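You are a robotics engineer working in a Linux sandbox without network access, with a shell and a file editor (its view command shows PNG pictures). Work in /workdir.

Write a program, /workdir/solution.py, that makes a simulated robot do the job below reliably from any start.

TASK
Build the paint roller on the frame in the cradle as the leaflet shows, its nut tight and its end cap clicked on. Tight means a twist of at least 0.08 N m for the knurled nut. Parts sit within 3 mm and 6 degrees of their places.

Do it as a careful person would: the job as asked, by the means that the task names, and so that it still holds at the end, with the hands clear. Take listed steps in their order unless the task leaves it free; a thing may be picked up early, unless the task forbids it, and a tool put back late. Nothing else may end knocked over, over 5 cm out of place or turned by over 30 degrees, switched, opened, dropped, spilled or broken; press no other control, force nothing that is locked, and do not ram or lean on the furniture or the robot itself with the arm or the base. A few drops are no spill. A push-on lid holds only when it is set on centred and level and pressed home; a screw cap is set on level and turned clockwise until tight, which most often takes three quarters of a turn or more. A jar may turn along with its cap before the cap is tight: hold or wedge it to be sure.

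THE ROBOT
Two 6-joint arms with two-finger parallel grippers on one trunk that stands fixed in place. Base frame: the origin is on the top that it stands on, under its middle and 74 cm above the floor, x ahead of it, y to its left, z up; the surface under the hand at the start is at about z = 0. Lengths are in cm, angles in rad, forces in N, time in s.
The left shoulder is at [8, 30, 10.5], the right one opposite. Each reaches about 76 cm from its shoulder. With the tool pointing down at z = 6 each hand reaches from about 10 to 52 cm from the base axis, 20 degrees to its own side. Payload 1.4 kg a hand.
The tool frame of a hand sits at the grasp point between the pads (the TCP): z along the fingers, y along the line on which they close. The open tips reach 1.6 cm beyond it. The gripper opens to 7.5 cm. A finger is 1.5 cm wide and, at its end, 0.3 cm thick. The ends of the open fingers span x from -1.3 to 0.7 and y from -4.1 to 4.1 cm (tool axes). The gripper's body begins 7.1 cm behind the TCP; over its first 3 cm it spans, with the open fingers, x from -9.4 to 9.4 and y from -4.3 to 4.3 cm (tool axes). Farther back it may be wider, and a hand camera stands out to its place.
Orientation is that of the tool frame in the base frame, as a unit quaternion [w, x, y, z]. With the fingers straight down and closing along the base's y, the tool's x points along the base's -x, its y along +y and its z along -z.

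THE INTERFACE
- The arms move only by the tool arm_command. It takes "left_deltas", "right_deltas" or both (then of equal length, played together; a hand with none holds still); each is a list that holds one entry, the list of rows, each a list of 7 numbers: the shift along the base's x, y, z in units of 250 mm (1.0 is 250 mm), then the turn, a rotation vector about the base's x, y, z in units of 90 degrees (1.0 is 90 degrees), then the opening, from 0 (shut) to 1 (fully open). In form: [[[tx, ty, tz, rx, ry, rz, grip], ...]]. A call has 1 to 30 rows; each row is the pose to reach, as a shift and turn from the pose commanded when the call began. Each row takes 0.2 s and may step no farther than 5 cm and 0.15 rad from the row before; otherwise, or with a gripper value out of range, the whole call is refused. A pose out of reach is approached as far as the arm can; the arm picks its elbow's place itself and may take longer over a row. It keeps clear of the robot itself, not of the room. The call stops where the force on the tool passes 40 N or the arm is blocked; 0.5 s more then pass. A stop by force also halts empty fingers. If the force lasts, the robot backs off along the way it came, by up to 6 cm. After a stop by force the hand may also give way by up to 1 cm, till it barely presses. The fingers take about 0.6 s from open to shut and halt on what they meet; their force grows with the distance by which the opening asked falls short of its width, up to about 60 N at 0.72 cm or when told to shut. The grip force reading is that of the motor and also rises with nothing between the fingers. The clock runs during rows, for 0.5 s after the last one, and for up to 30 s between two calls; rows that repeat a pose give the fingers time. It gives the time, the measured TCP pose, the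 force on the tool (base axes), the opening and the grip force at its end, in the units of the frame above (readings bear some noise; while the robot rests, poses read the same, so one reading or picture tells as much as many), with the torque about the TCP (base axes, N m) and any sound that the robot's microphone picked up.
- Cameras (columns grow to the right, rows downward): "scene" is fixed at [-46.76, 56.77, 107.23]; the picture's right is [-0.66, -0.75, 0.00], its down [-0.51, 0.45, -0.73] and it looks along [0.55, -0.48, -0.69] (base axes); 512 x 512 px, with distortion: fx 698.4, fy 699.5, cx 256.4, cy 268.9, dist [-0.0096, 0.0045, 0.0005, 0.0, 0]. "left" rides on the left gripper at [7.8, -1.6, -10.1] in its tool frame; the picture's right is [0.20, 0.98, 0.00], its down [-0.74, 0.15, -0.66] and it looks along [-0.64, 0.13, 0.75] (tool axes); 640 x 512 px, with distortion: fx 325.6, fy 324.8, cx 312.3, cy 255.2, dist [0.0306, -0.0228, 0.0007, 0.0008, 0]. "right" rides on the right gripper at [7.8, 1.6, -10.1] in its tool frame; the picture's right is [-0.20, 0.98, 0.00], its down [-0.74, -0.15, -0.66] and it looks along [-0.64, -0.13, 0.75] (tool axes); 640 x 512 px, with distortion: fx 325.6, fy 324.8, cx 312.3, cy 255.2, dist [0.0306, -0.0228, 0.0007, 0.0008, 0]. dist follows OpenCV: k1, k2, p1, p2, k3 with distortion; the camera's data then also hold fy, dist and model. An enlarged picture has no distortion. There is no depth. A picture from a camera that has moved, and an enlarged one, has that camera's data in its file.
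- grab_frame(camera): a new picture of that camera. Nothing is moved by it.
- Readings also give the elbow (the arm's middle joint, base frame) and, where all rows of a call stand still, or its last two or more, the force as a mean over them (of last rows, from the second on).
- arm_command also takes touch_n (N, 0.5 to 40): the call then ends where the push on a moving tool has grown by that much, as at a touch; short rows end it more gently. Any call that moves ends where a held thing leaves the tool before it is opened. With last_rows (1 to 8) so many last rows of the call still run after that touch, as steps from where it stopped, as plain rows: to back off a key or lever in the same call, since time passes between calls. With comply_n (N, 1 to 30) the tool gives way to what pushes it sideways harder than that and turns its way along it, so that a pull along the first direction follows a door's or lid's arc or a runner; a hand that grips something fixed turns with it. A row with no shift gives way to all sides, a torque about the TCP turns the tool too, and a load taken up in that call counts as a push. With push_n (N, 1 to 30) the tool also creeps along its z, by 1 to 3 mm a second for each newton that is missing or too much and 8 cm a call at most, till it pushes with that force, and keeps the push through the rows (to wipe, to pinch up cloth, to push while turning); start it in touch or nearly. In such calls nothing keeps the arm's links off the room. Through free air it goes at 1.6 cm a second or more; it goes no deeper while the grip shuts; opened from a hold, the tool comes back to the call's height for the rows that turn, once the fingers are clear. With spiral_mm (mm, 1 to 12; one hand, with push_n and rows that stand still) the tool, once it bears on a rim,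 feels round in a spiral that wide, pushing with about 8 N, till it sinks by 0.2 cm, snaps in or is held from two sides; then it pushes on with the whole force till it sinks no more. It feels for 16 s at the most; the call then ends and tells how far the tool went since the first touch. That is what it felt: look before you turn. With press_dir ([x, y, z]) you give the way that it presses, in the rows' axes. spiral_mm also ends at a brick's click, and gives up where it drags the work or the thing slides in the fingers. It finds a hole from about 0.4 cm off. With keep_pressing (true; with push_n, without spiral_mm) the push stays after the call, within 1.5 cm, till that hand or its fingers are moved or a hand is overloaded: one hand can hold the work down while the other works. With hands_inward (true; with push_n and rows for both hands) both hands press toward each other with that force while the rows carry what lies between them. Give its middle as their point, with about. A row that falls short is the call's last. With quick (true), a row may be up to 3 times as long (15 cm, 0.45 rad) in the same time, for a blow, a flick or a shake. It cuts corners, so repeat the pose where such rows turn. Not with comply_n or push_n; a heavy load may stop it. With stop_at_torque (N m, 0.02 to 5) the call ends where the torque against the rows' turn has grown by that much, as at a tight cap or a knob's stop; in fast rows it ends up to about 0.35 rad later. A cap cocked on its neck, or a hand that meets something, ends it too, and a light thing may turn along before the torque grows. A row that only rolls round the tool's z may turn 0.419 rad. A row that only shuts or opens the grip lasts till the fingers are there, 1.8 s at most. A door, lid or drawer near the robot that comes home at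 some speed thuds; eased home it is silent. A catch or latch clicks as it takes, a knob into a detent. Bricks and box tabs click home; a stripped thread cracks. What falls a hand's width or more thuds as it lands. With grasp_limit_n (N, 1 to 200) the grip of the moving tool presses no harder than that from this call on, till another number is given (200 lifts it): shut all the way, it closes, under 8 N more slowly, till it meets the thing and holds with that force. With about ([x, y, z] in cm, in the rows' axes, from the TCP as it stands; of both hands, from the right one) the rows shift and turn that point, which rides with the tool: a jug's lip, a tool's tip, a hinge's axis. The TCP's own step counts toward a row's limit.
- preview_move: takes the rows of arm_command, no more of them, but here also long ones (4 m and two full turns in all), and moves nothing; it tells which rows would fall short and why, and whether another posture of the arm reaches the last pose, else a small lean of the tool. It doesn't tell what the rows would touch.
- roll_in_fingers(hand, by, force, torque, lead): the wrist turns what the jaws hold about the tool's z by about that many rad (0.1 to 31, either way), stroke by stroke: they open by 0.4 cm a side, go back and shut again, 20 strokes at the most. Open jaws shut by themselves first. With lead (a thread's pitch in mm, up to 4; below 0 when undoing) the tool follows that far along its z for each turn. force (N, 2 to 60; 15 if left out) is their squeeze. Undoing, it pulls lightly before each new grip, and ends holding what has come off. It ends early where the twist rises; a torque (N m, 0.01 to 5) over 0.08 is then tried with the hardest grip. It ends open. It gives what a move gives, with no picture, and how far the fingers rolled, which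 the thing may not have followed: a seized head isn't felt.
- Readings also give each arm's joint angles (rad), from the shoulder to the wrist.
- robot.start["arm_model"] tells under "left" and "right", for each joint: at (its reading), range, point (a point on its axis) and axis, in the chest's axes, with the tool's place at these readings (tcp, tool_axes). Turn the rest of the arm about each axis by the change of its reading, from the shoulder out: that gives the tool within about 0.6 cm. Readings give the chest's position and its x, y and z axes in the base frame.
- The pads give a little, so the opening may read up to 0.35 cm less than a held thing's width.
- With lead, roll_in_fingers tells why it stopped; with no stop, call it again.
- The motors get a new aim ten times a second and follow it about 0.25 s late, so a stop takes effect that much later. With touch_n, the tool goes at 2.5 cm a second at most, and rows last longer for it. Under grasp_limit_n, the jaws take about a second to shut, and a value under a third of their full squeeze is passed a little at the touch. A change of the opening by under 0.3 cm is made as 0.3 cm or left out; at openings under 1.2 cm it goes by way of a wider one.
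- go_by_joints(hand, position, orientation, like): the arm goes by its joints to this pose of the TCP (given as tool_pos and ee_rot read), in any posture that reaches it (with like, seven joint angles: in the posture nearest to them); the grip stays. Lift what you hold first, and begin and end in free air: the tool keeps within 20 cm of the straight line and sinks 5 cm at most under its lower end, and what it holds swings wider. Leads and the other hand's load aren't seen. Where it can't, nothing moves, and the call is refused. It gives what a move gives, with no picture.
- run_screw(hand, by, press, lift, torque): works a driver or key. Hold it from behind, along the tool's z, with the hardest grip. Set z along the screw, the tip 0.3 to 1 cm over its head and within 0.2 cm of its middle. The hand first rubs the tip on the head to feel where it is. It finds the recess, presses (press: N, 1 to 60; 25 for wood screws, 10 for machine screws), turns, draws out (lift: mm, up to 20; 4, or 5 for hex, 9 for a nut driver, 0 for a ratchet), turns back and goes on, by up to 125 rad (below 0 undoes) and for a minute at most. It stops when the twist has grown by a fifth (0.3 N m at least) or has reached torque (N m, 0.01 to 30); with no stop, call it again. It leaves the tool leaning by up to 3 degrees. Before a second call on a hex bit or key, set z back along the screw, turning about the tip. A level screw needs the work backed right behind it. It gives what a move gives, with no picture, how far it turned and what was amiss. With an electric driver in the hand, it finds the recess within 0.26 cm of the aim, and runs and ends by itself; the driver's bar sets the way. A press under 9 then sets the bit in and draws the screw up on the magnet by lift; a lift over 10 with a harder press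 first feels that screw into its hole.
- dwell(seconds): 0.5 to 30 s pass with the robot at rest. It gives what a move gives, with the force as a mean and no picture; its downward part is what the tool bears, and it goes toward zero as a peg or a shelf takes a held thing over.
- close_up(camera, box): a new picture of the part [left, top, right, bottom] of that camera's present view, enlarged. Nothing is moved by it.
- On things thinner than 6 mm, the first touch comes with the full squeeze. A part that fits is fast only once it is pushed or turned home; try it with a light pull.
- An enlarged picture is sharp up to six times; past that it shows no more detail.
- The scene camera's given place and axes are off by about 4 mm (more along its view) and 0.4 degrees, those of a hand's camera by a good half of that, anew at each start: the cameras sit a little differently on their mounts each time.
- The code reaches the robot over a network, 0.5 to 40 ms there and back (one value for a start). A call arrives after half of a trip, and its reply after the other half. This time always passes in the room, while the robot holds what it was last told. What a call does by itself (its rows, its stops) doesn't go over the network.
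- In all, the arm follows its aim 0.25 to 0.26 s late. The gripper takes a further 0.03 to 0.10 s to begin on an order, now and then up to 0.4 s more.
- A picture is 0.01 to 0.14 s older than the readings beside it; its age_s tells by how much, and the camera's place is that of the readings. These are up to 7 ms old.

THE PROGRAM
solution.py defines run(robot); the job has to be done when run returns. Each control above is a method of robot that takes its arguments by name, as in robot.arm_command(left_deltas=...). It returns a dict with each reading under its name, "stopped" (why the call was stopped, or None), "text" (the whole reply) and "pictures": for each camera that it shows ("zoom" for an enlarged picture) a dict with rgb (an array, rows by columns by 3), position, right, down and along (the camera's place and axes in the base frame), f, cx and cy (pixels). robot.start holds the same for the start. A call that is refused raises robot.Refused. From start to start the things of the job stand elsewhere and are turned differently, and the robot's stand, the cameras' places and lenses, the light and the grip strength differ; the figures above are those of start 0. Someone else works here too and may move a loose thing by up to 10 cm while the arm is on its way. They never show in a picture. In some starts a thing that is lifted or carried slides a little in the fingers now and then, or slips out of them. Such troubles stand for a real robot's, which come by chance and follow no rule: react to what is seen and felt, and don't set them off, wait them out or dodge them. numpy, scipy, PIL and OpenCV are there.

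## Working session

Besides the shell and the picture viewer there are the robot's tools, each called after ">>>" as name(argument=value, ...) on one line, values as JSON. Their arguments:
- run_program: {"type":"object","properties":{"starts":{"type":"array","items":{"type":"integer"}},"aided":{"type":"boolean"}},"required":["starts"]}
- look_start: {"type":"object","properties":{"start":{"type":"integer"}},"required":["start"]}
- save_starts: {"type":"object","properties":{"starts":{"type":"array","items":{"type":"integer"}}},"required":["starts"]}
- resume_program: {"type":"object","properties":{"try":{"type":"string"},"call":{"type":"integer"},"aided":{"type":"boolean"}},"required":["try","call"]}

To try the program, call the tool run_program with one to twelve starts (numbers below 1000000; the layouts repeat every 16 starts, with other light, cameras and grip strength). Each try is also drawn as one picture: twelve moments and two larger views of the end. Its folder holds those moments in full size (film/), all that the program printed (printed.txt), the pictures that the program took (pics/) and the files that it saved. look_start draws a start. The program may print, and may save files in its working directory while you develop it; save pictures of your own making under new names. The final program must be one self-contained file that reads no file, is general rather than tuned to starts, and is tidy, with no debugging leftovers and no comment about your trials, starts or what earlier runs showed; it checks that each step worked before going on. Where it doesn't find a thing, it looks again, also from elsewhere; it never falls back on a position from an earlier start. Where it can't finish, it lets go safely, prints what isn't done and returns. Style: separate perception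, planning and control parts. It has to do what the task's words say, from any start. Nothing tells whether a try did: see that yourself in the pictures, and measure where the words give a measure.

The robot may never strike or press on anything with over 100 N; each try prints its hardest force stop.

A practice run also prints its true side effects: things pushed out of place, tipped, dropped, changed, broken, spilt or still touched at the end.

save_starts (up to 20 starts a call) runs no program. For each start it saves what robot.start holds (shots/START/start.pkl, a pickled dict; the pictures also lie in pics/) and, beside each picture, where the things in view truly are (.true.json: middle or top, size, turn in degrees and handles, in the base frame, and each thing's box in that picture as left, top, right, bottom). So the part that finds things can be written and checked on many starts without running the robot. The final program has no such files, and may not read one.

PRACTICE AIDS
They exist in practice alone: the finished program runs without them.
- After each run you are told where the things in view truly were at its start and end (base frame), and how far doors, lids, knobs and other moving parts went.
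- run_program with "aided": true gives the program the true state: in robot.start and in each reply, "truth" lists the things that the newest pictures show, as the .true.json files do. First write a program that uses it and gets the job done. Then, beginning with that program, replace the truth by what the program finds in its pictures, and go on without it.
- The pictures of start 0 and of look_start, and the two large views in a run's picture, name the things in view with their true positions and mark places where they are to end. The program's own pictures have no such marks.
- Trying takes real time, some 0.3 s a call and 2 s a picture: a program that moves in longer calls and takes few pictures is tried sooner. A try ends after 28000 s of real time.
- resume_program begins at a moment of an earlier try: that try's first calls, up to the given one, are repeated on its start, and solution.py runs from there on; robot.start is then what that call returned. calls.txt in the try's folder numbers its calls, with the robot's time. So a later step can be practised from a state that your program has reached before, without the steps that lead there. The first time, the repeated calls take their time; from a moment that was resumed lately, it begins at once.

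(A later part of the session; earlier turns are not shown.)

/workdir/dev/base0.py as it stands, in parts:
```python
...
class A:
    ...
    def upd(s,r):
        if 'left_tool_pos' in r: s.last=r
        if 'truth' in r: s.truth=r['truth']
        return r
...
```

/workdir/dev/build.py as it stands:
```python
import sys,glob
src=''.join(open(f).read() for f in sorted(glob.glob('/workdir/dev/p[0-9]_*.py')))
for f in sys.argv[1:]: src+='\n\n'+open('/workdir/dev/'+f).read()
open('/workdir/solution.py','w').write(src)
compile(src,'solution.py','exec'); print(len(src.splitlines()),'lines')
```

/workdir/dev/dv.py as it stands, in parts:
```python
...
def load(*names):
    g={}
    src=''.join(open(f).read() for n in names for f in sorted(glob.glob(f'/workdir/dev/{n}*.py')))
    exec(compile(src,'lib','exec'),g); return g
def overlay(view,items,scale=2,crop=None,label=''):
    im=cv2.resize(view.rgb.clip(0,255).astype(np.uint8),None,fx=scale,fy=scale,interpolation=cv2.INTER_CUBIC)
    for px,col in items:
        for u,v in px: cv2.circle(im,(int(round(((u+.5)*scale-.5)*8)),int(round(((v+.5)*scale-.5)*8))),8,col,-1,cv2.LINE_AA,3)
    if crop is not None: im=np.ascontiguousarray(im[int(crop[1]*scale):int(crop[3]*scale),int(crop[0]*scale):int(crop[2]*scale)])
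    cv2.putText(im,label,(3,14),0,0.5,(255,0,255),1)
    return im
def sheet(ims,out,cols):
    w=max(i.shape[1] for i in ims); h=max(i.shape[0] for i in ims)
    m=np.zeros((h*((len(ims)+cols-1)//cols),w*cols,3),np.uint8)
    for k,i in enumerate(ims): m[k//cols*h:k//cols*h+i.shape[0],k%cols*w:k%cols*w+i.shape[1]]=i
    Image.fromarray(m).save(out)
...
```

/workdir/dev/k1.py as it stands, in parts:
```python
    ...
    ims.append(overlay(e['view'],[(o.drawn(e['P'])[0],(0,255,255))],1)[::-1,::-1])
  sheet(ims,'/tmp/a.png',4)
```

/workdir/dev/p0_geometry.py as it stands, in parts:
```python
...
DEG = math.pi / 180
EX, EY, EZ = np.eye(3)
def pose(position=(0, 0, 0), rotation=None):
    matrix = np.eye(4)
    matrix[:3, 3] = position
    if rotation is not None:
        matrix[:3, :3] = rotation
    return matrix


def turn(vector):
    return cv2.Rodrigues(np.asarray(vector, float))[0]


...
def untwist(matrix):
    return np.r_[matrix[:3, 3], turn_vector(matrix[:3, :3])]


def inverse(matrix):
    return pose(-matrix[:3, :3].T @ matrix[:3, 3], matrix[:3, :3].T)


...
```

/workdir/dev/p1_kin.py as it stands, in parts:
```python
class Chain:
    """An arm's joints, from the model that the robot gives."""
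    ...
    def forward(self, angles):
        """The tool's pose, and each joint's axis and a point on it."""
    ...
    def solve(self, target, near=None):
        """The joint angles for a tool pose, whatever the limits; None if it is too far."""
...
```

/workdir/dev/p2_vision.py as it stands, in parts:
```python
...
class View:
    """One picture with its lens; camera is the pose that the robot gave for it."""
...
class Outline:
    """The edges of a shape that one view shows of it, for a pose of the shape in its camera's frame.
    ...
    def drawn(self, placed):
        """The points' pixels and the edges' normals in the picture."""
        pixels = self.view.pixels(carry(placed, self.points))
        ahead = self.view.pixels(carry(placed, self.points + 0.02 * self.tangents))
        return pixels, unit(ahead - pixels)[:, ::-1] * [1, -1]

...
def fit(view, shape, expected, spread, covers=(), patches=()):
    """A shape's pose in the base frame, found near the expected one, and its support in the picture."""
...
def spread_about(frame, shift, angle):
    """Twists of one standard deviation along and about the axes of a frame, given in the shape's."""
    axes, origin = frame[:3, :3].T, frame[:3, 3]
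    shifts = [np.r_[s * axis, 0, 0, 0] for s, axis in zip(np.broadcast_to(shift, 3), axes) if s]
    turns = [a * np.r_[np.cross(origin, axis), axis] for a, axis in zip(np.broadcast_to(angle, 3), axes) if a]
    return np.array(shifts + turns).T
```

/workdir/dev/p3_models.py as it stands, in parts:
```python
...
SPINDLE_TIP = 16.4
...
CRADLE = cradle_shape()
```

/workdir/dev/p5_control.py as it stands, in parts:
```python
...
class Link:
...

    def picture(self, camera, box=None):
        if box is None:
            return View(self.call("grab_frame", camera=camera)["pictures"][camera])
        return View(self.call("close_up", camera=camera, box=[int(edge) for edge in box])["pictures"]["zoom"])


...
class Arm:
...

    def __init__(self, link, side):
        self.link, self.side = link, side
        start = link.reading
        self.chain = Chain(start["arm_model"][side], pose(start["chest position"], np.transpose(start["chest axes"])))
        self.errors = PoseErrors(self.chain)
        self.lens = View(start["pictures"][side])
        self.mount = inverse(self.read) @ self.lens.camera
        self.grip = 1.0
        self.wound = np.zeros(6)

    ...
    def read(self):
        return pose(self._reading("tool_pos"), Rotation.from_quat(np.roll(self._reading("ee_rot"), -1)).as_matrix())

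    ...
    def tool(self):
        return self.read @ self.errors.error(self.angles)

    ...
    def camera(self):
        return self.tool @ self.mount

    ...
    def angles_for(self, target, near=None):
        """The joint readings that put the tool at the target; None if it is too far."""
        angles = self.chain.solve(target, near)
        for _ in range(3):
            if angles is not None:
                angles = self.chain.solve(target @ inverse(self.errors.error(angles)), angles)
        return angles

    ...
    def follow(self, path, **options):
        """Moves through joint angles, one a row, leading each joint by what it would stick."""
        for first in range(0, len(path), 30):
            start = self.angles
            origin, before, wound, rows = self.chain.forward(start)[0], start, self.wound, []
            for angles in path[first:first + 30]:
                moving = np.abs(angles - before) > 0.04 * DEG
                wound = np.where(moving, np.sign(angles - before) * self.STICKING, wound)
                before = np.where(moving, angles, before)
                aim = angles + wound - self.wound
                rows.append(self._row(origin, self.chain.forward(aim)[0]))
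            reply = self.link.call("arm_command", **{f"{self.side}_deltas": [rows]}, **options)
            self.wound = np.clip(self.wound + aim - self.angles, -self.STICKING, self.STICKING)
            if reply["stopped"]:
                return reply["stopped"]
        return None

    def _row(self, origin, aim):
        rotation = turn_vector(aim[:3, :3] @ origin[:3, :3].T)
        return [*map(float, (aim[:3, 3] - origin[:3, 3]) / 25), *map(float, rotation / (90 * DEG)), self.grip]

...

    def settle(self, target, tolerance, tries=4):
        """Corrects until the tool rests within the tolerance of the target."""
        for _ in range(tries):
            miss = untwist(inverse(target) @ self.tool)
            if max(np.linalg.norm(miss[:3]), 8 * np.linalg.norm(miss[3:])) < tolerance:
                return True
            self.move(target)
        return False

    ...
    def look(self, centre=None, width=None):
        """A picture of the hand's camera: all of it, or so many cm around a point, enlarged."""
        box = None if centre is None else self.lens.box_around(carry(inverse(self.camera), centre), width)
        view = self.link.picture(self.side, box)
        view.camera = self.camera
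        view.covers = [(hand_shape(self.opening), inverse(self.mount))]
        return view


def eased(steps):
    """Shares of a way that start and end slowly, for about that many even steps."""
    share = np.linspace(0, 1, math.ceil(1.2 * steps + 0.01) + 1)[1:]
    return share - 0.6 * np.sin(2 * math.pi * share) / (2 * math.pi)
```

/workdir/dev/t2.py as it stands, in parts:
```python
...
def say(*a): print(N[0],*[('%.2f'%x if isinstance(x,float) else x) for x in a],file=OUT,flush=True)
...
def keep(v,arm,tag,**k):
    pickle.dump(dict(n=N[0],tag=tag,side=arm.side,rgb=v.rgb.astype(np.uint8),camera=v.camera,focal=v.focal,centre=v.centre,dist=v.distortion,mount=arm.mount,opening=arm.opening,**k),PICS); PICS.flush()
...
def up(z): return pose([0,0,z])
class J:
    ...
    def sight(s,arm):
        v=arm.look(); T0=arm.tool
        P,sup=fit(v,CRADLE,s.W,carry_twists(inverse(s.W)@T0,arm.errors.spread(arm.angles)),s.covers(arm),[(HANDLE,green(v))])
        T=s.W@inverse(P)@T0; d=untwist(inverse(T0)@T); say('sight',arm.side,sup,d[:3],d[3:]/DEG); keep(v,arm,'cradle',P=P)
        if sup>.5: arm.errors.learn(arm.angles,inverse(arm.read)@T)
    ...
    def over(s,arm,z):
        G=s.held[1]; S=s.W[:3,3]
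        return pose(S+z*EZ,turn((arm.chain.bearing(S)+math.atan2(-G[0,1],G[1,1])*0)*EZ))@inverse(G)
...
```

View /workdir/runs/009_start7/film.png

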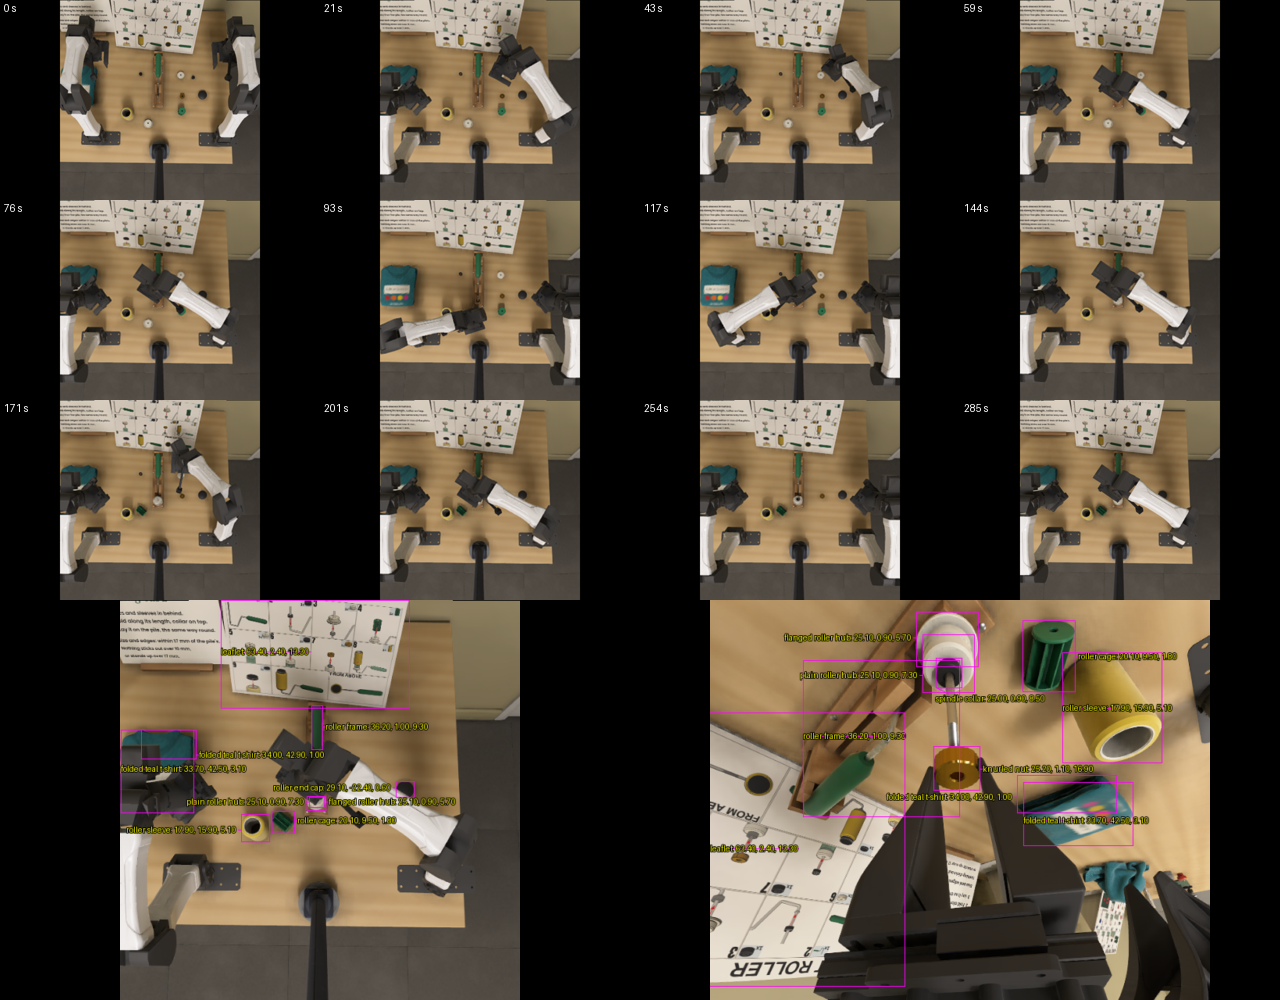

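```bash
cd /workdir; cat >> dev/dv.py <<'E'
def stream(path):
    f=open(path,'rb'); out=[]
    while True:
        try: out.append(pickle.load(f))
        except EOFError: return out
def mkview(L,e):
    v=L['View'](dict(rgb=e['rgb'],right=e['camera'][:3,0],down=e['camera'][:3,1],along=e['camera'][:3,2],position=e['camera'][:3,3],f=e['focal'][0],fy=e['focal'][1],cx=e['centre'][0],cy=e['centre'][1],dist=e['dist']))
    if e.get('mount') is not None: v.covers=[(L['hand_shape'](e['opening']),L['inverse'](e['mount']))]
    return v
E
cat > dev/show.py <<'E'
# show.py RUN cols n1 n2 ... : overlays of kept views
import sys; sys.path.insert(0,'/workdir/dev')
from dv import *
L=load('p0','p1','p2','p3'); globals().update(L)
K={k.name:k.shape for k in L.values() if type(k).__name__=='Kind'}; K['cradle']=CRADLE
if 'FRAME' in L: K['frame']=FRAME
run=glob.glob(f'/workdir/runs/{sys.argv[1]}*')[0]; ims=[]
vs=stream(run+'/views.pkl')
for n in sys.argv[3:]:
    es=[e for e in vs if e['n']==int(n)]
    if not es: print('no',n); continue
    v=mkview(L,es[0]); items=[]
    for e,c in zip(es,[(0,255,255),(255,0,255),(255,255,0),(255,0,0)]*3):
        if e.get('P') is None or e['tag'] not in K: continue
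        P=inverse(e['camera'])@e['P']; items.append((Outline(v,K[e['tag']],P,spacing=9).drawn(P)[0],c))
    im=overlay(v,items,1)
    if es[0]['side']!='scene': im=np.ascontiguousarray(im[::-1,::-1])
    cv2.putText(im,str(n),(3,14),0,0.5,(255,0,255),1); ims.append(im)
sheet(ims,'/tmp/a.png',int(sys.argv[2]))
E
python3 dev/show.py 009 4 38 97 108 112 136 145 72 139
```

```text
(no output)
```

View /tmp/a.png

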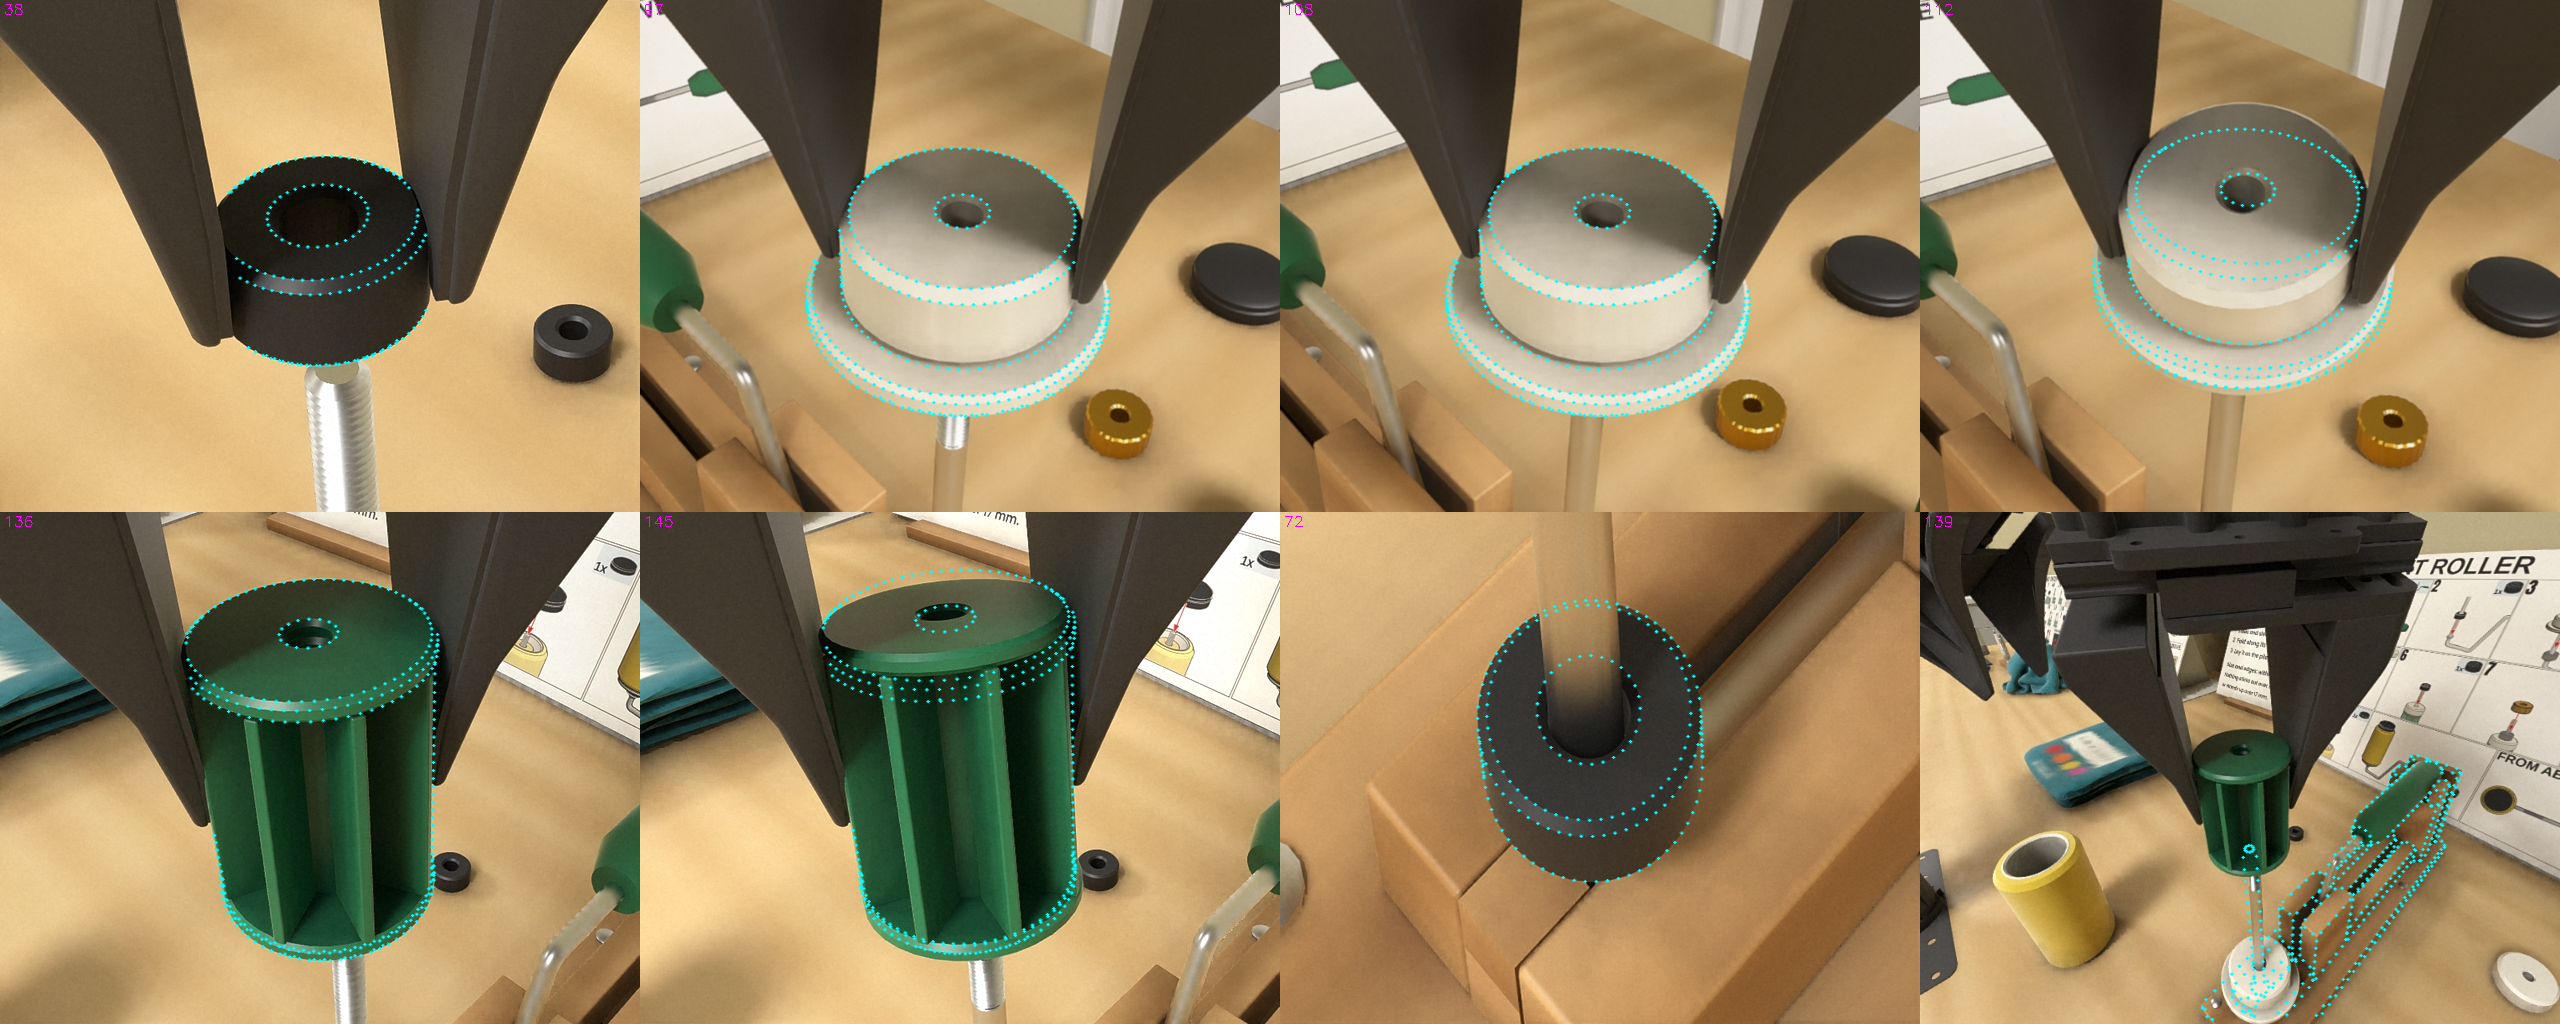

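```bash
cd /workdir; cat > dev/db.py <<'E'
import sys; sys.path.insert(0,'/workdir/dev')
from dv import *
L=load('p0','p1'); globals().update(L)
def series(run,st,side):
    d=pickle.load(open(f'/workdir/shots/{st}/start.pkl','rb')); ch=Chain(d['arm_model'][side],pose([0,0,10.5]))
    rd=lambda r:pose(r[side+'_tool_pos'],Rotation.from_quat(np.roll(r[side+'_ee_rot'],-1)).as_matrix())
    C=rd(d); out=[]; q=ch.solve(C,ch.home); qc=q
    for n,(name,k,r) in enumerate(stream(run+'/calls.pkl')):
        if name!='arm_command' or side+'_deltas' not in k: continue
        rows=np.array(k[side+'_deltas'][0]); row=rows[-1]
        C=pose(C[:3,3]+25*row[:3],turn(row[3:6]*np.pi/2)@C[:3,:3])
        q1=ch.solve(rd(r),np.array(r[side+'_joint angles'])[ch.real]); qc1=ch.solve(C,q1)
        out.append((n+1,len(rows),(qc1-qc)/DEG,(q1-q)/DEG,(qc1-q1)/DEG,r['stopped'],r[side+'_ft_force'])); q,qc=q1,qc1
    return out
if __name__=='__main__':
  np.set_printoptions(precision=2,formatter={'float':lambda x:'%6.2f'%x})
  for o in series(glob.glob(f'/workdir/runs/{sys.argv[1]}*')[0],int(sys.argv[2]),sys.argv[3])[int(sys.argv[4]):int(sys.argv[5])]: print('%3d %2d'%o[:2],o[2].clip(-9,9),o[3].clip(-9,9),o[4])
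E
python3 dev/db.py 009 7 right 4 46
```

```text
 17  3 [  0.00  -0.00   0.00  -0.00   0.00   0.00] [ -0.26   0.11   0.04   0.21  -0.31  -0.55] [  0.07  -0.06  -0.14   0.45  -0.59  -0.58]
 18 14 [  9.00   9.00  -0.85  -9.00   9.00   9.00] [  9.00   9.00  -0.81  -9.00   9.00   9.00] [  0.16   0.33  -0.18  -0.92   0.62   0.49]
 19  1 [  0.09   0.57  -0.08  -0.14   0.48   0.14] [ -0.01   0.52  -0.05  -0.49   0.47   0.08] [  0.26   0.38  -0.21  -0.57   0.63   0.55]
 20  1 [  0.10   0.05  -0.02   0.91   0.00   0.07] [  0.25   0.14  -0.01  -0.16   0.17   0.12] [  0.11   0.29  -0.22   0.49   0.46   0.51]
 23  3 [  0.45   1.60   3.51  -4.79   0.20   0.26] [  0.37   1.58   3.22  -3.68   0.05   0.33] [  0.19   0.31   0.07  -0.61   0.62   0.44]
 24  1 [ -0.20  -0.41  -0.48  -0.23  -0.00  -0.80] [ -0.12  -0.01  -0.07  -0.37  -0.05  -0.09] [  0.11  -0.09  -0.35  -0.48   0.66  -0.28]
 26  1 [ -0.12   0.88   0.95  -1.11   0.01  -0.15] [ -0.00   0.42   0.67  -0.99   0.23  -0.04] [ -0.01   0.37  -0.07  -0.60   0.44  -0.39]
 27  1 [ -0.07   0.07  -0.50   0.02  -0.80  -0.11] [ -0.10   0.04  -0.21  -0.40  -0.15   0.07] [  0.02   0.40  -0.36  -0.18  -0.21  -0.57]
 28  1 [  0.03   0.04  -0.03   0.88  -0.06  -0.18] [ -0.02   0.14  -0.32   0.19  -0.01  -0.02] [  0.07   0.30  -0.07   0.51  -0.27  -0.73]
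 29  1 [  0.17  -0.40   0.50   0.23  -0.06  -0.16] [  0.08  -0.01   0.16   0.33  -0.12  -0.30] [  0.16  -0.09   0.28   0.41  -0.20  -0.59]
 31  3 [ -0.00   0.00  -0.00   0.00  -0.00  -0.00] [  0.12  -0.05   0.13   0.28   0.03  -0.12] [  0.04  -0.04   0.15   0.13  -0.23  -0.47]
 32  4 [  0.00  -2.75  -6.60   8.96   0.00   0.00] [ -0.18  -2.70  -6.05   8.18  -0.07  -0.07] [  0.22  -0.09  -0.40   0.91  -0.15  -0.40]
 34 16 [  9.00   4.30  -9.00   9.00   8.62   9.00] [  9.00   4.03  -9.00   9.00   7.76   9.00] [  0.09   0.17  -0.32   0.86   0.70   0.34]
 35  1 [ -0.20  -0.63   0.71  -0.89   0.39   0.09] [ -0.16  -0.13   0.40   0.12   0.44   0.19] [  0.05  -0.33  -0.01  -0.16   0.65   0.24]
 36  1 [  0.02  -0.51   0.33  -0.19  -0.81  -0.80] [  0.03  -0.85   0.83  -0.30  -0.09  -0.11] [  0.04   0.00  -0.52  -0.04  -0.07  -0.44]
 39  1 [ -0.12  -0.90   3.23  -2.82   0.83  -0.20] [ -0.28  -0.73   2.63  -1.85   0.01  -0.28] [  0.20  -0.17   0.08  -1.01   0.75  -0.36]
 40  1 [  0.20   0.41   0.05  -0.82   0.07   0.80] [  0.29   0.00   0.38  -1.30   0.34   0.12] [  0.12   0.23  -0.24  -0.53   0.48   0.32]
 41  1 [ -0.20   0.19  -0.51   0.91  -0.80  -0.01] [ -0.30   0.02   0.07  -0.15  -0.17  -0.11] [  0.22   0.40  -0.82   0.53  -0.16   0.42]
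 42  1 [  0.20   0.17  -0.40   0.62  -0.12   0.09] [  0.33   0.04  -0.42   0.12   0.10   0.15] [  0.09   0.52  -0.80   1.03  -0.38   0.36]
 44  1 [  0.18   0.25  -0.11   0.61  -0.23   0.19] [  0.05   0.03  -0.05   0.32  -0.18  -0.02] [  0.22   0.75  -0.86   1.32  -0.44   0.58]
 45  1 [ -0.01   0.22  -0.03   0.29  -0.06   0.15] [  0.08   0.87  -0.87   1.19   0.01   0.30] [  0.12   0.10  -0.03   0.42  -0.51   0.43]
 46  1 [ -0.19  -0.64   0.81  -0.88  -0.06  -0.80] [ -0.07  -0.40   0.80  -0.04  -0.09  -0.00] [  0.00  -0.15  -0.02  -0.42  -0.47  -0.36]
 47  1 [ -0.02  -0.25   0.04  -0.86   0.03  -0.14] [ -0.08  -0.32   0.13  -0.64  -0.06  -0.12] [  0.06  -0.08  -0.11  -0.63  -0.38  -0.38]
 49  1 [ -0.23  -0.18   0.03  -0.35  -0.33  -0.37] [ -0.10  -0.50   0.40  -0.73  -0.10  -0.30] [ -0.06   0.24  -0.48  -0.25  -0.61  -0.46]
 50  1 [ -0.07   0.40  -0.41   0.91  -0.11  -0.08] [ -0.04   0.17  -0.24  -0.05  -0.19   0.09] [ -0.09   0.48  -0.66   0.71  -0.53  -0.63]
 51  1 [ -0.02   0.22  -0.14   0.44   0.80  -0.17] [ -0.02   0.16  -0.20   0.36   0.05  -0.14] [ -0.09   0.54  -0.59   0.80   0.22  -0.66]
 52  1 [  0.00   0.06   0.51   0.07   0.03  -0.04] [ -0.12   0.19   0.06   0.22   0.09  -0.08] [  0.04   0.41  -0.15   0.64   0.16  -0.61]
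 54  1 [ -0.19   0.03  -0.65   0.21   0.17   0.85] [ -0.08   0.05  -0.34   0.20   0.06   0.06] [ -0.07   0.38  -0.45   0.66   0.27   0.17]
 55  1 [  0.03  -0.03   0.50  -0.90   0.07   0.04] [ -0.25   0.16   0.04   0.15  -0.11   0.02] [  0.22   0.20   0.00  -0.39   0.46   0.19]
 56  1 [  0.28  -0.24   0.17  -0.30   0.19   0.01] [  0.23   0.08   0.04   0.03   0.07  -0.04] [  0.28  -0.13   0.14  -0.72   0.57   0.24]
 57  1 [  0.06  -0.27   0.13  -0.33   0.12   0.05] [  0.18  -0.11  -0.02  -0.13   0.05   0.01] [  0.16  -0.29   0.29  -0.92   0.65   0.28]
 59  1 [  0.25  -0.31   0.67  -0.68   0.03   0.10] [  0.26  -0.52   1.14  -1.08   0.19   0.07] [  0.15  -0.08  -0.18  -0.52   0.48   0.31]
 60  1 [ -0.20   0.26   0.64  -0.50  -0.80   0.04] [ -0.09   0.04   0.79  -0.72  -0.06   0.08] [  0.03   0.15  -0.33  -0.30  -0.26   0.27]
 61  1 [ -0.04  -0.49   0.01   0.40  -0.11  -0.80] [ -0.15  -0.16  -0.04  -0.19  -0.21  -0.07] [  0.14  -0.17  -0.28   0.28  -0.15  -0.46]
 62  1 [  0.20  -0.19   1.45  -1.36   0.80   0.02] [  0.23   0.05   0.53  -0.09   0.16   0.00] [  0.11  -0.41   0.64  -0.98   0.49  -0.44]
 65  5 [  0.23  -1.00   6.92  -5.88   0.37   0.94] [  0.32  -1.39   7.59  -6.12   0.45   0.25] [  0.01  -0.02  -0.03  -0.75   0.42   0.24]
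 66  4 [ -0.24  -0.51   5.78  -5.39  -0.82  -0.79] [ -0.04  -0.38   5.54  -5.22  -0.11  -0.02] [ -0.18  -0.15   0.21  -0.91  -0.30  -0.53]
 67  4 [ -0.21   0.39   5.25  -5.23  -0.05  -0.05] [ -0.42   0.09   5.18  -5.16  -0.16  -0.23] [  0.02   0.16   0.28  -0.98  -0.18  -0.34]
 69  3 [  0.00   0.00  -0.00   0.00   0.00   0.00] [ -0.13   0.01   0.08  -0.31  -0.17  -0.10] [  0.15   0.15   0.20  -0.67  -0.01  -0.24]
 70  8 [  0.03   2.69  -9.00   9.00   0.03  -0.00] [  0.10   2.17  -9.00   9.00   0.12  -0.13] [  0.08   0.67  -0.91   1.35  -0.10  -0.12]
 73 19 [ -9.00  -9.00   9.00   5.79  -9.00  -9.00] [ -9.00  -9.00   9.00   6.63  -9.00  -9.00] [  0.09  -0.09  -0.02   0.50  -0.49  -0.46]
118  3 [ -0.00   0.00  -0.00   0.00  -0.00  -0.00] [ -0.14  -0.13   0.19   0.08  -0.21  -0.40] [  0.24   0.03  -0.21   0.42  -0.28  -0.06]
```

```bash
cd /workdir; python3 - <<'E'
import sys; sys.path.insert(0,'/workdir/dev')
from dv import *
np.set_printoptions(precision=2,formatter={'float':lambda x:'%6.2f'%x})
c=stream('runs/009_start7/calls.pkl')
for n in list(range(35,66))+list(range(72,82)):
    name,k,r=c[n]; p=c[n-1][2]
    if 'right_tool_pos' not in r or 'right_tool_pos' not in p: print(n+1,name,list(r)); continue
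    print(n+1,name[:6],list(k)[0][:5],'%.2f'%(r['t']-p['t']),np.subtract(r['right_tool_pos'],p['right_tool_pos']),np.degrees(np.subtract(r['right_joint angles'],p['right_joint angles']))[[0,1,3,4,5,6]],np.subtract(r['left_tool_pos'],p['left_tool_pos']))
print(c[35][2]['text'])
E
```

```text
36 arm_co right 0.80 [ -0.16  -0.19   0.13] [  0.00  -0.80   0.74  -0.17  -0.06   0.00] [  0.00   0.00   0.00]
37 grab_frame ['stopped', 'text', 'taken', 'truth']
38 close_up ['stopped', 'text', '5.06 times; it has an f, cx and cy of its own', 'truth']
39 arm_command ['stopped', 'text', 't', 'left_tool_pos', 'left_ee_rot', 'left_ft_force', 'left_moment', 'left_width', 'left_grasp_force', 'left_joint angles', 'left_elbow', 'right_tool_pos', 'right_ee_rot', 'right_ft_force', 'right_moment', 'right_width', 'right_grasp_force', 'right_joint angles', 'right_elbow', "right joints allow a turn about the tool's z of", 'chest position', 'chest axes', 'truth']
40 arm_co right 1.00 [  0.15   0.42  -0.11] [  0.29   0.00   0.17  -1.20   0.40   0.11] [  0.00   0.00   0.00]
41 arm_co right 0.70 [  0.15  -0.04  -0.04] [ -0.29   0.00   0.11  -0.23  -0.17  -0.11] [  0.00   0.00   0.00]
42 arm_co right 0.70 [ -0.12   0.17   0.17] [  0.17   0.00  -0.40   0.11   0.00   0.00] [  0.00   0.00   0.00]
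43 grab_frame ['stopped', 'text', 'taken', 'truth']
44 arm_command ['stopped', 'text', 't', 'left_tool_pos', 'left_ee_rot', 'left_ft_force', 'left_moment', 'left_width', 'left_grasp_force', 'left_joint angles', 'left_elbow', 'right_tool_pos', 'right_ee_rot', 'right_ft_force', 'right_moment', 'right_width', 'right_grasp_force', 'right_joint angles', 'right_elbow', "right joints allow a turn about the tool's z of", 'chest position', 'chest axes', 'truth']
45 arm_co right 0.80 [ -0.12  -0.06  -0.17] [  0.00   0.80  -0.57   1.09   0.00   0.23] [ -0.01   0.00   0.00]
46 arm_co right 0.70 [ -0.13  -0.25  -0.14] [  0.00  -0.40   0.57   0.00  -0.11   0.00] [  0.00   0.00   0.00]
47 arm_co right 0.70 [  0.13   0.14   0.16] [ -0.06  -0.34   0.23  -0.57   0.00   0.00] [  0.00   0.00   0.00]
48 grab_frame ['stopped', 'text', 'taken', 'truth']
49 arm_command ['stopped', 'text', 't', 'left_tool_pos', 'left_ee_rot', 'left_ft_force', 'left_moment', 'left_width', 'left_grasp_force', 'left_joint angles', 'left_elbow', 'right_tool_pos', 'right_ee_rot', 'right_ft_force', 'right_moment', 'right_width', 'right_grasp_force', 'right_joint angles', 'right_elbow', "right joints allow a turn about the tool's z of", 'chest position', 'chest axes', 'truth']
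50 arm_co right 0.70 [  0.03   0.12   0.02] [ -0.11   0.17  -0.29   0.00  -0.23   0.00] [  0.00   0.00   0.00]
51 arm_co right 0.80 [  0.00  -0.08  -0.02] [  0.00   0.11  -0.11   0.29   0.23   0.00] [  0.00   0.00   0.00]
52 arm_co right 0.70 [  0.05  -0.13  -0.16] [ -0.06   0.17   0.00   0.34  -0.11  -0.23] [  0.00   0.00   0.00]
53 grab_frame ['stopped', 'text', 'taken', 'truth']
54 arm_command ['stopped', 'text', 't', 'left_tool_pos', 'left_ee_rot', 'left_ft_force', 'left_moment', 'left_width', 'left_grasp_force', 'left_joint angles', 'left_elbow', 'right_tool_pos', 'right_ee_rot', 'right_ft_force', 'right_moment', 'right_width', 'right_grasp_force', 'right_joint angles', 'right_elbow', "right joints allow a turn about the tool's z of", 'chest position', 'chest axes', 'truth']
55 arm_co right 0.70 [  0.08  -0.11  -0.12] [ -0.23   0.11   0.06   0.11   0.00   0.00] [  0.00   0.00   0.00]
56 arm_co right 0.70 [ -0.11   0.05  -0.07] [  0.23   0.00   0.11  -0.11   0.00   0.00] [  0.00   0.00   0.00]
57 arm_co right 0.70 [ -0.06   0.09   0.08] [  0.17   0.00  -0.11  -0.11   0.11   0.00] [  0.00   0.00   0.00]
58 grab_frame ['stopped', 'text', 'taken', 'truth']
59 arm_command ['stopped', 'text', 't', 'left_tool_pos', 'left_ee_rot', 'left_ft_force', 'left_moment', 'left_width', 'left_grasp_force', 'left_joint angles', 'left_elbow', 'right_tool_pos', 'right_ee_rot', 'right_ft_force', 'right_moment', 'right_width', 'right_grasp_force', 'right_joint angles', 'right_elbow', "right joints allow a turn about the tool's z of", 'chest position', 'chest axes', 'truth']
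60 arm_co right 0.70 [  0.06   0.04  -0.36] [ -0.11   0.11   0.80  -0.69  -0.06   0.00] [  0.00   0.00   0.00]
61 arm_co right 0.70 [  0.07   0.04   0.13] [ -0.11  -0.11  -0.23  -0.11  -0.11  -0.11] [  0.00  -0.01   0.00]
62 arm_co right 0.80 [ -0.15  -0.05  -0.28] [  0.23   0.00   0.69  -0.23   0.11   0.00] [  0.00   0.00   0.00]
63 grab_frame ['stopped', 'text', 'taken', 'truth']
64 close_up ['stopped', 'text', '5.06 times; it has an f, cx and cy of its own', 'truth']
65 arm_command ['stopped', 'text', 't', 'left_tool_pos', 'left_ee_rot', 'left_ft_force', 'left_moment', 'left_width', 'left_grasp_force', 'left_joint angles', 'left_elbow', 'right_tool_pos', 'right_ee_rot', 'right_ft_force', 'right_moment', 'right_width', 'right_grasp_force', 'right_joint angles', 'right_elbow', "right joints allow a turn about the tool's z of", 'chest position', 'chest axes', 'truth']
66 arm_co right 1.40 [  0.03   0.06  -2.22] [ -0.11  -0.40   5.61  -5.21   0.00   0.00] [ -0.03   0.00   0.00]
73 arm_command ['stopped', 'text', 't', 'left_tool_pos', 'left_ee_rot', 'left_ft_force', 'left_moment', 'left_width', 'left_grasp_force', 'left_joint angles', 'left_elbow', 'right_tool_pos', 'right_ee_rot', 'right_ft_force', 'right_moment', 'right_width', 'right_grasp_force', 'right_joint angles', 'right_elbow', "right joints allow a turn about the tool's z of", 'chest position', 'chest axes', 'truth']
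74 arm_co left_ 1.30 [ -0.01   0.00  -0.01] [  0.00  -0.11   0.00   0.00  -0.11  -0.23] [  0.01   0.03   0.00]
75 arm_co left_ 4.50 [ -0.01   0.00  -0.01] [  0.00   0.00   0.06   0.00   0.00   0.00] [ -8.45 -19.24 -15.48]
76 arm_co left_ 0.70 [ -0.01   0.00  -0.01] [  0.00   0.00   0.00   0.00   0.00   0.00] [  0.13  -0.40  -0.02]
77 arm_co left_ 0.70 [  0.00   0.00   0.00] [  0.00   0.00   0.00   0.00   0.00   0.00] [  0.06  -0.14   0.09]
78 grab_frame ['stopped', 'text', 'taken', 'truth']
79 close_up ['stopped', 'text', '2.96 times; it has an f, cx and cy of its own', 'truth']
80 arm_command ['stopped', 'text', 't', 'left_tool_pos', 'left_ee_rot', 'left_ft_force', 'left_moment', 'left_width', 'left_grasp_force', 'left_joint angles', 'left_elbow', 'right_tool_pos', 'right_ee_rot', 'right_ft_force', 'right_moment', 'right_width', 'right_grasp_force', 'right_joint angles', 'right_elbow', "left joints allow a turn about the tool's z of", 'chest position', 'chest axes', 'truth']
81 arm_co left_ 0.70 [  0.00   0.00   0.00] [  0.00   0.00   0.00   0.00   0.00   0.00] [ -0.01  -0.22  -0.02]
82 arm_co left_ 0.70 [  0.00   0.00  -0.01] [  0.00   0.00   0.00   0.00   0.00   0.00] [ -0.03  -0.18   0.11]
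t: 50.0
left_tool_pos: [22.25, 26.03, 20.66]
left_ee_rot: [0.235, 0.433, 0.861, -0.127]
left_ft_force: [0.1, 0.2, 0.0]
left_moment: [0.02, 0.04, -0.01]
left_width: 7.5
left_grasp_force: 0.0
left_joint angles: [-0.002, -0.536, 0.0, 1.897, 1.452, 1.136, -0.859]
left_elbow: [-5.51, 30.01, 33.19]
right_tool_pos: [24.33, 0.89, 19.54]
right_ee_rot: [0.13, -0.46, 0.875, 0.077]
right_ft_force: [1.7, 2.0, 0.9]
right_moment: [-0.01, 0.04, -0.02]
right_width: 1.68
right_grasp_force: 27.9
right_joint angles: [1.028, 0.267, 0.0, 1.229, 1.344, 1.573, 0.061]
right_elbow: [10.6, -22.31, 36.0]
right joints allow a turn about the tool's z of: [2.094, -2.094]
chest position: [-0.02, 0.02, 10.5]
chest axes: [[1.0, 0.0, 0.0], [0.0, 1.0, 0.0], [0.0, 0.0, 1.0]]
```

```bash
cd /workdir; cat runs/009_start7/pics/$(ls runs/009_start7/pics | grep json | grep -v true | sed -n 12p) | head -c 700; echo; ls runs/009_start7/pics | head -20 | tr '\n' ' '; python3 - <<'E'
import sys; sys.path.insert(0,'/workdir/dev')
from dv import *
L=load('p0','p1','p2','p3'); globals().update(L)
np.set_printoptions(precision=2,formatter={'float':lambda x:'%6.2f'%x})
model,log=pickle.load(open('runs/007_start1/log.pkl','rb'))
ch=Chain(model['left'],pose([0,0,10.5])); W=pose([25,1,0]); P=None; rows=[]
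for e in log:
    if 'pic' not in e or e['h']!='left': continue
    r=e['read']; T=pose(r['left_tool_pos'],Rotation.from_quat(np.roll(r['left_ee_rot'],-1)).as_matrix())
    F=ch.forward(np.array(r['left_joint angles'])[ch.real])[0]; v=View(e['pic'])
    if P is None: M=inverse(T)@v.camera; P,s=fit(v,CRADLE,W,spread_about(inverse(W)@T,.5,2.5*DEG))
    P,s=fit(v,CRADLE,P,spread_about(inverse(W)@T,.1,.3*DEG))
    C=v.camera@inverse(M); V=W@inverse(P)@C
    rows.append([untwist(inverse(x)@V)*[1,1,1,57.3,57.3,57.3] for x in(T,F,C)]+[untwist(inverse(T)@C)*[1,1,1,57.3,57.3,57.3]])
rows=np.array(rows); print(rows.std(0))
for r in rows-rows.mean(0): print(r[0],r[1],r[2])
E
```

```text
{"position": [30.17, -24.32, 11.77], "right": [-0.5971, 0.8, 0.0583], "down": [0.4516, 0.2753, 0.8487], "along": [0.6629, 0.5331, -0.5257], "f": 325.6, "cx": 312.3, "cy": 255.2, "fy": 324.8, "dist": [0.0306, -0.0228, 0.0007, 0.0008, 0], "model": "radial", "age_s": 0.014}
000_left.json 000_left.png 000_right.json 000_right.png 000_scene.json 000_scene.png 002_left.json 002_left.png 005_left.json 005_left.png 007_left.json 007_left.png 010_left.json 010_left.png 012_right.json 012_right.png 015_right.json 015_right.png 017_right.json 017_right.png [[  0.03   0.11   0.03   0.13   0.08   0.11]
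 [  0.03   0.11   0.03   0.11   0.07   0.11]
 [  0.03   0.11   0.03   0.10   0.06   0.10]
 [  0.01   0.02   0.01   0.04   0.04   0.03]]
[ -0.01  -0.08  -0.04  -0.05  -0.07   0.06] [  0.00  -0.05  -0.05  -0.05  -0.12   0.05] [  0.02  -0.08  -0.04  -0.02  -0.09   0.04]
[  0.01  -0.06  -0.05  -0.14  -0.02   0.12] [  0.00  -0.06  -0.05  -0.05  -0.09   0.02] [  0.01  -0.09  -0.04  -0.04  -0.05   0.08]
[  0.05  -0.10  -0.02  -0.02   0.05   0.12] [  0.03  -0.11  -0.01   0.00   0.06   0.13] [  0.05  -0.11  -0.01   0.01   0.07   0.09]
[ -0.01  -0.06  -0.04  -0.05  -0.03   0.12] [  0.00  -0.08  -0.04  -0.06  -0.02   0.13] [  0.00  -0.06  -0.02  -0.05  -0.01   0.11]
[ -0.01  -0.06   0.01  -0.09  -0.03   0.10] [ -0.01  -0.06  -0.00  -0.05  -0.02   0.10] [ -0.01  -0.07  -0.02  -0.07  -0.01   0.11]
[  0.01  -0.01  -0.01  -0.08  -0.03   0.02] [ -0.01  -0.01  -0.01  -0.13  -0.01   0.11] [ -0.01  -0.02  -0.03  -0.08  -0.01   0.03]
[  0.01   0.13  -0.04  -0.25   0.02  -0.11] [ -0.01   0.12  -0.01  -0.16  -0.03  -0.15] [  0.01   0.12  -0.03  -0.19   0.00  -0.15]
[  0.01   0.13  -0.03  -0.14   0.02  -0.16] [ -0.02   0.09  -0.03  -0.07  -0.03  -0.11] [ -0.01   0.13  -0.03  -0.12   0.00  -0.15]
[ -0.02   0.14   0.00  -0.08   0.02  -0.10] [ -0.02   0.14  -0.01  -0.10  -0.02  -0.18] [ -0.01   0.14  -0.00  -0.11   0.02  -0.15]
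[ -0.02   0.12   0.01  -0.08   0.09  -0.14] [ -0.03   0.18  -0.02  -0.09  -0.02  -0.12] [ -0.03   0.13   0.02  -0.07   0.02  -0.08]
[ -0.01   0.14  -0.02  -0.07   0.07  -0.18] [ -0.03   0.11  -0.00  -0.10  -0.03  -0.10] [ -0.02   0.14  -0.00  -0.09   0.02  -0.15]
[ -0.01   0.10   0.00  -0.13  -0.00  -0.13] [  0.02   0.10  -0.01  -0.08   0.05  -0.12] [ -0.03   0.15  -0.00  -0.09  -0.01  -0.11]
[  0.02   0.15   0.01  -0.03  -0.06  -0.17] [  0.00   0.15   0.02  -0.08  -0.01  -0.08] [  0.01   0.13   0.00  -0.05  -0.01  -0.15]
[  0.00  -0.04   0.01   0.08  -0.11   0.04] [ -0.03  -0.02   0.02   0.04  -0.05   0.03] [ -0.02  -0.03   0.01   0.08  -0.04   0.04]
[ -0.01  -0.11  -0.00   0.09  -0.10   0.15] [ -0.03  -0.13   0.02   0.10  -0.03   0.21] [ -0.01  -0.11   0.00   0.08  -0.01   0.15]
[ -0.00  -0.11  -0.01   0.01  -0.13   0.14] [ -0.01  -0.13   0.02   0.05  -0.06   0.20] [ -0.00  -0.11   0.01   0.06  -0.05   0.15]
[  0.01  -0.09   0.00   0.20  -0.05   0.09] [  0.06  -0.08   0.01   0.13   0.02   0.03] [  0.01  -0.11   0.03   0.15  -0.06   0.10]
[ -0.03  -0.09  -0.00   0.21  -0.04   0.12] [ -0.05  -0.06  -0.01   0.09  -0.10   0.02] [ -0.03  -0.07  -0.00   0.12  -0.06   0.09]
[  0.06   0.03   0.01   0.19   0.09  -0.10] [  0.06   0.02  -0.03   0.11   0.04  -0.07] [  0.06   0.03   0.02   0.08   0.06  -0.06]
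[ -0.05  -0.00   0.01   0.18  -0.08   0.05] [ -0.03  -0.01   0.01   0.15   0.01  -0.08] [ -0.04  -0.03   0.00   0.15  -0.06  -0.01]
[ -0.01  -0.15  -0.00   0.07   0.14   0.06] [  0.01  -0.13  -0.01   0.15   0.09   0.00] [ -0.00  -0.15   0.00   0.10   0.08   0.07]
[  0.08   0.13   0.08  -0.09   0.15  -0.16] [  0.10   0.12   0.07  -0.06   0.24  -0.15] [  0.08   0.14   0.06  -0.09   0.20  -0.10]
[ -0.02   0.10   0.07   0.05  -0.00   0.05] [  0.02   0.13   0.10  -0.02   0.07  -0.00] [ -0.03   0.11   0.04   0.02  -0.04   0.01]
[ -0.03  -0.19   0.03   0.23   0.09   0.00] [ -0.02  -0.23   0.02   0.28   0.06   0.10] [ -0.01  -0.18   0.03   0.22   0.03   0.05]
```

```bash
cd /workdir
python3 - <<'E'
s=open('/workdir/dev/p5_control.py').read()
s=s.replace('''            self.wound = np.clip(self.wound + aim - self.angles, -self.STICKING, self.STICKING)
''','''            self.wound = wound
''')
s=s.replace('''                aim = angles + wound - self.wound
                rows.append(self._row(origin, self.chain.forward(aim)[0]))''','''                rows.append(self._row(origin, self.chain.forward(angles + wound - self.wound)[0]))''')
s=s.replace('''    def settle(self''','''    def lower_to(self, target, beyond=0.0, **options):
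        """Comes down on a target with a run-up that every joint makes the same way each time.

        That leaves their friction and play as before, so a miss seen at one try is gone at the next.
        """
        start = self.angles
        heights = np.r_[1.5, 1.1, 0.75, np.linspace(0.5, -beyond, 3 + round(beyond / 0.22))]
        path = [self.angles_for(pose(height * EZ) @ target, start) for height in heights]
        way = np.sign(path[-1] - path[0]) * [0, 1, 1, 1, 0, 0] + [1, 0, 0, 0, 1, 1]
        for row, share in enumerate((1.0, 0.6, 0.25)):
            path[row] = path[row] - share * way * self.RUN_UP
        rise = [start + share * (path[0] - start) for share in eased(max(2, np.abs(path[0] - start).max() / 0.04))]
        return self.follow(rise + path + path[-1:], **options)

    def settle(self''')
s=s.replace('''* DEG

    def __init__(self, link, side)''','''* DEG
    RUN_UP = np.array([0.8, 0.7, 0.0, 0.0, 1.2, 1.2]) * DEG

    def __init__(self, link, side)''')
s=s.replace('''        self.mount = inverse(self.read) @ self.lens.camera
''','''        self.mount = self.given_mount = inverse(self.read) @ self.lens.camera
''')
s=s.replace('''        view.camera = self.camera
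''','''        self.link.note_pose(self.side, view.camera @ inverse(self.given_mount))
        view.camera = self.camera
''')
s=s.replace('''    def picture(self''','''    def note_pose(self, side, tool):
        """Takes over the pose that came with a picture, which is newer than the last reading."""
        self.reading[f"{side}_tool_pos"] = tool[:3, 3]
        self.reading[f"{side}_ee_rot"] = np.roll(Rotation.from_matrix(tool[:3, :3]).as_quat(), 1)

    def picture(self''')
open('/workdir/dev/p5_control.py','w').write(s)
E
cat > dev/r.py <<'E'
def run(robot):
    j=J.load(robot,'/workdir/runs/009_start7/state_nut.pkl'); arm=j.arms[1]; rng=np.random.default_rng(0)
    for i in range(16):
        d=np.r_[rng.normal(size=2)*.12,0]; b=(0,0,0,.6)[i%4]
        T=pose(d)@j.over(arm,SPINDLE_TIP+1.2); arm.lower_to(T,b); T=up(-b)@T
        m=untwist(inverse(T)@arm.tool); r0=arm.read; j.sight(arm); m2=untwist(inverse(T)@arm.tool)
        say('MISS',b,m[:3],m[3:]/DEG,'true',m2[:3],m2[3:]/DEG,'creep',untwist(inverse(r0)@arm.read)[:3],arm.force)
    S=j.W[:3,3]
    for z in (3,1.5,.3):
        arm.lower_to(j.over(arm,SPINDLE_TIP+z)); j.sight(arm)
        for c,w in((15.8,5),(12,12)): keep(arm.look(S+c*EZ,w),arm,'cradle',P=j.W)
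    o=j.arms[0]; j.sight(o)
    for c,w in((16.4,7),(11,18)): keep(o.look(S+c*EZ,w),o,'cradle',P=j.W)
E
python3 dev/build.py t2.py r.py; ls runs/009_start7/; tail -2 runs/009_start7/calls.txt | cut -c1-100
```

```text
935 lines
calls.pkl
calls.txt
film
film.png
out.txt
pics
printed.txt
solution.py
state_0.pkl
state_1.pkl
state_2.pkl
state_3.pkl
state_4.pkl
state_nut.pkl
views.pkl
274 284.7 s arm_command
275 284.7 s grab_frame
```

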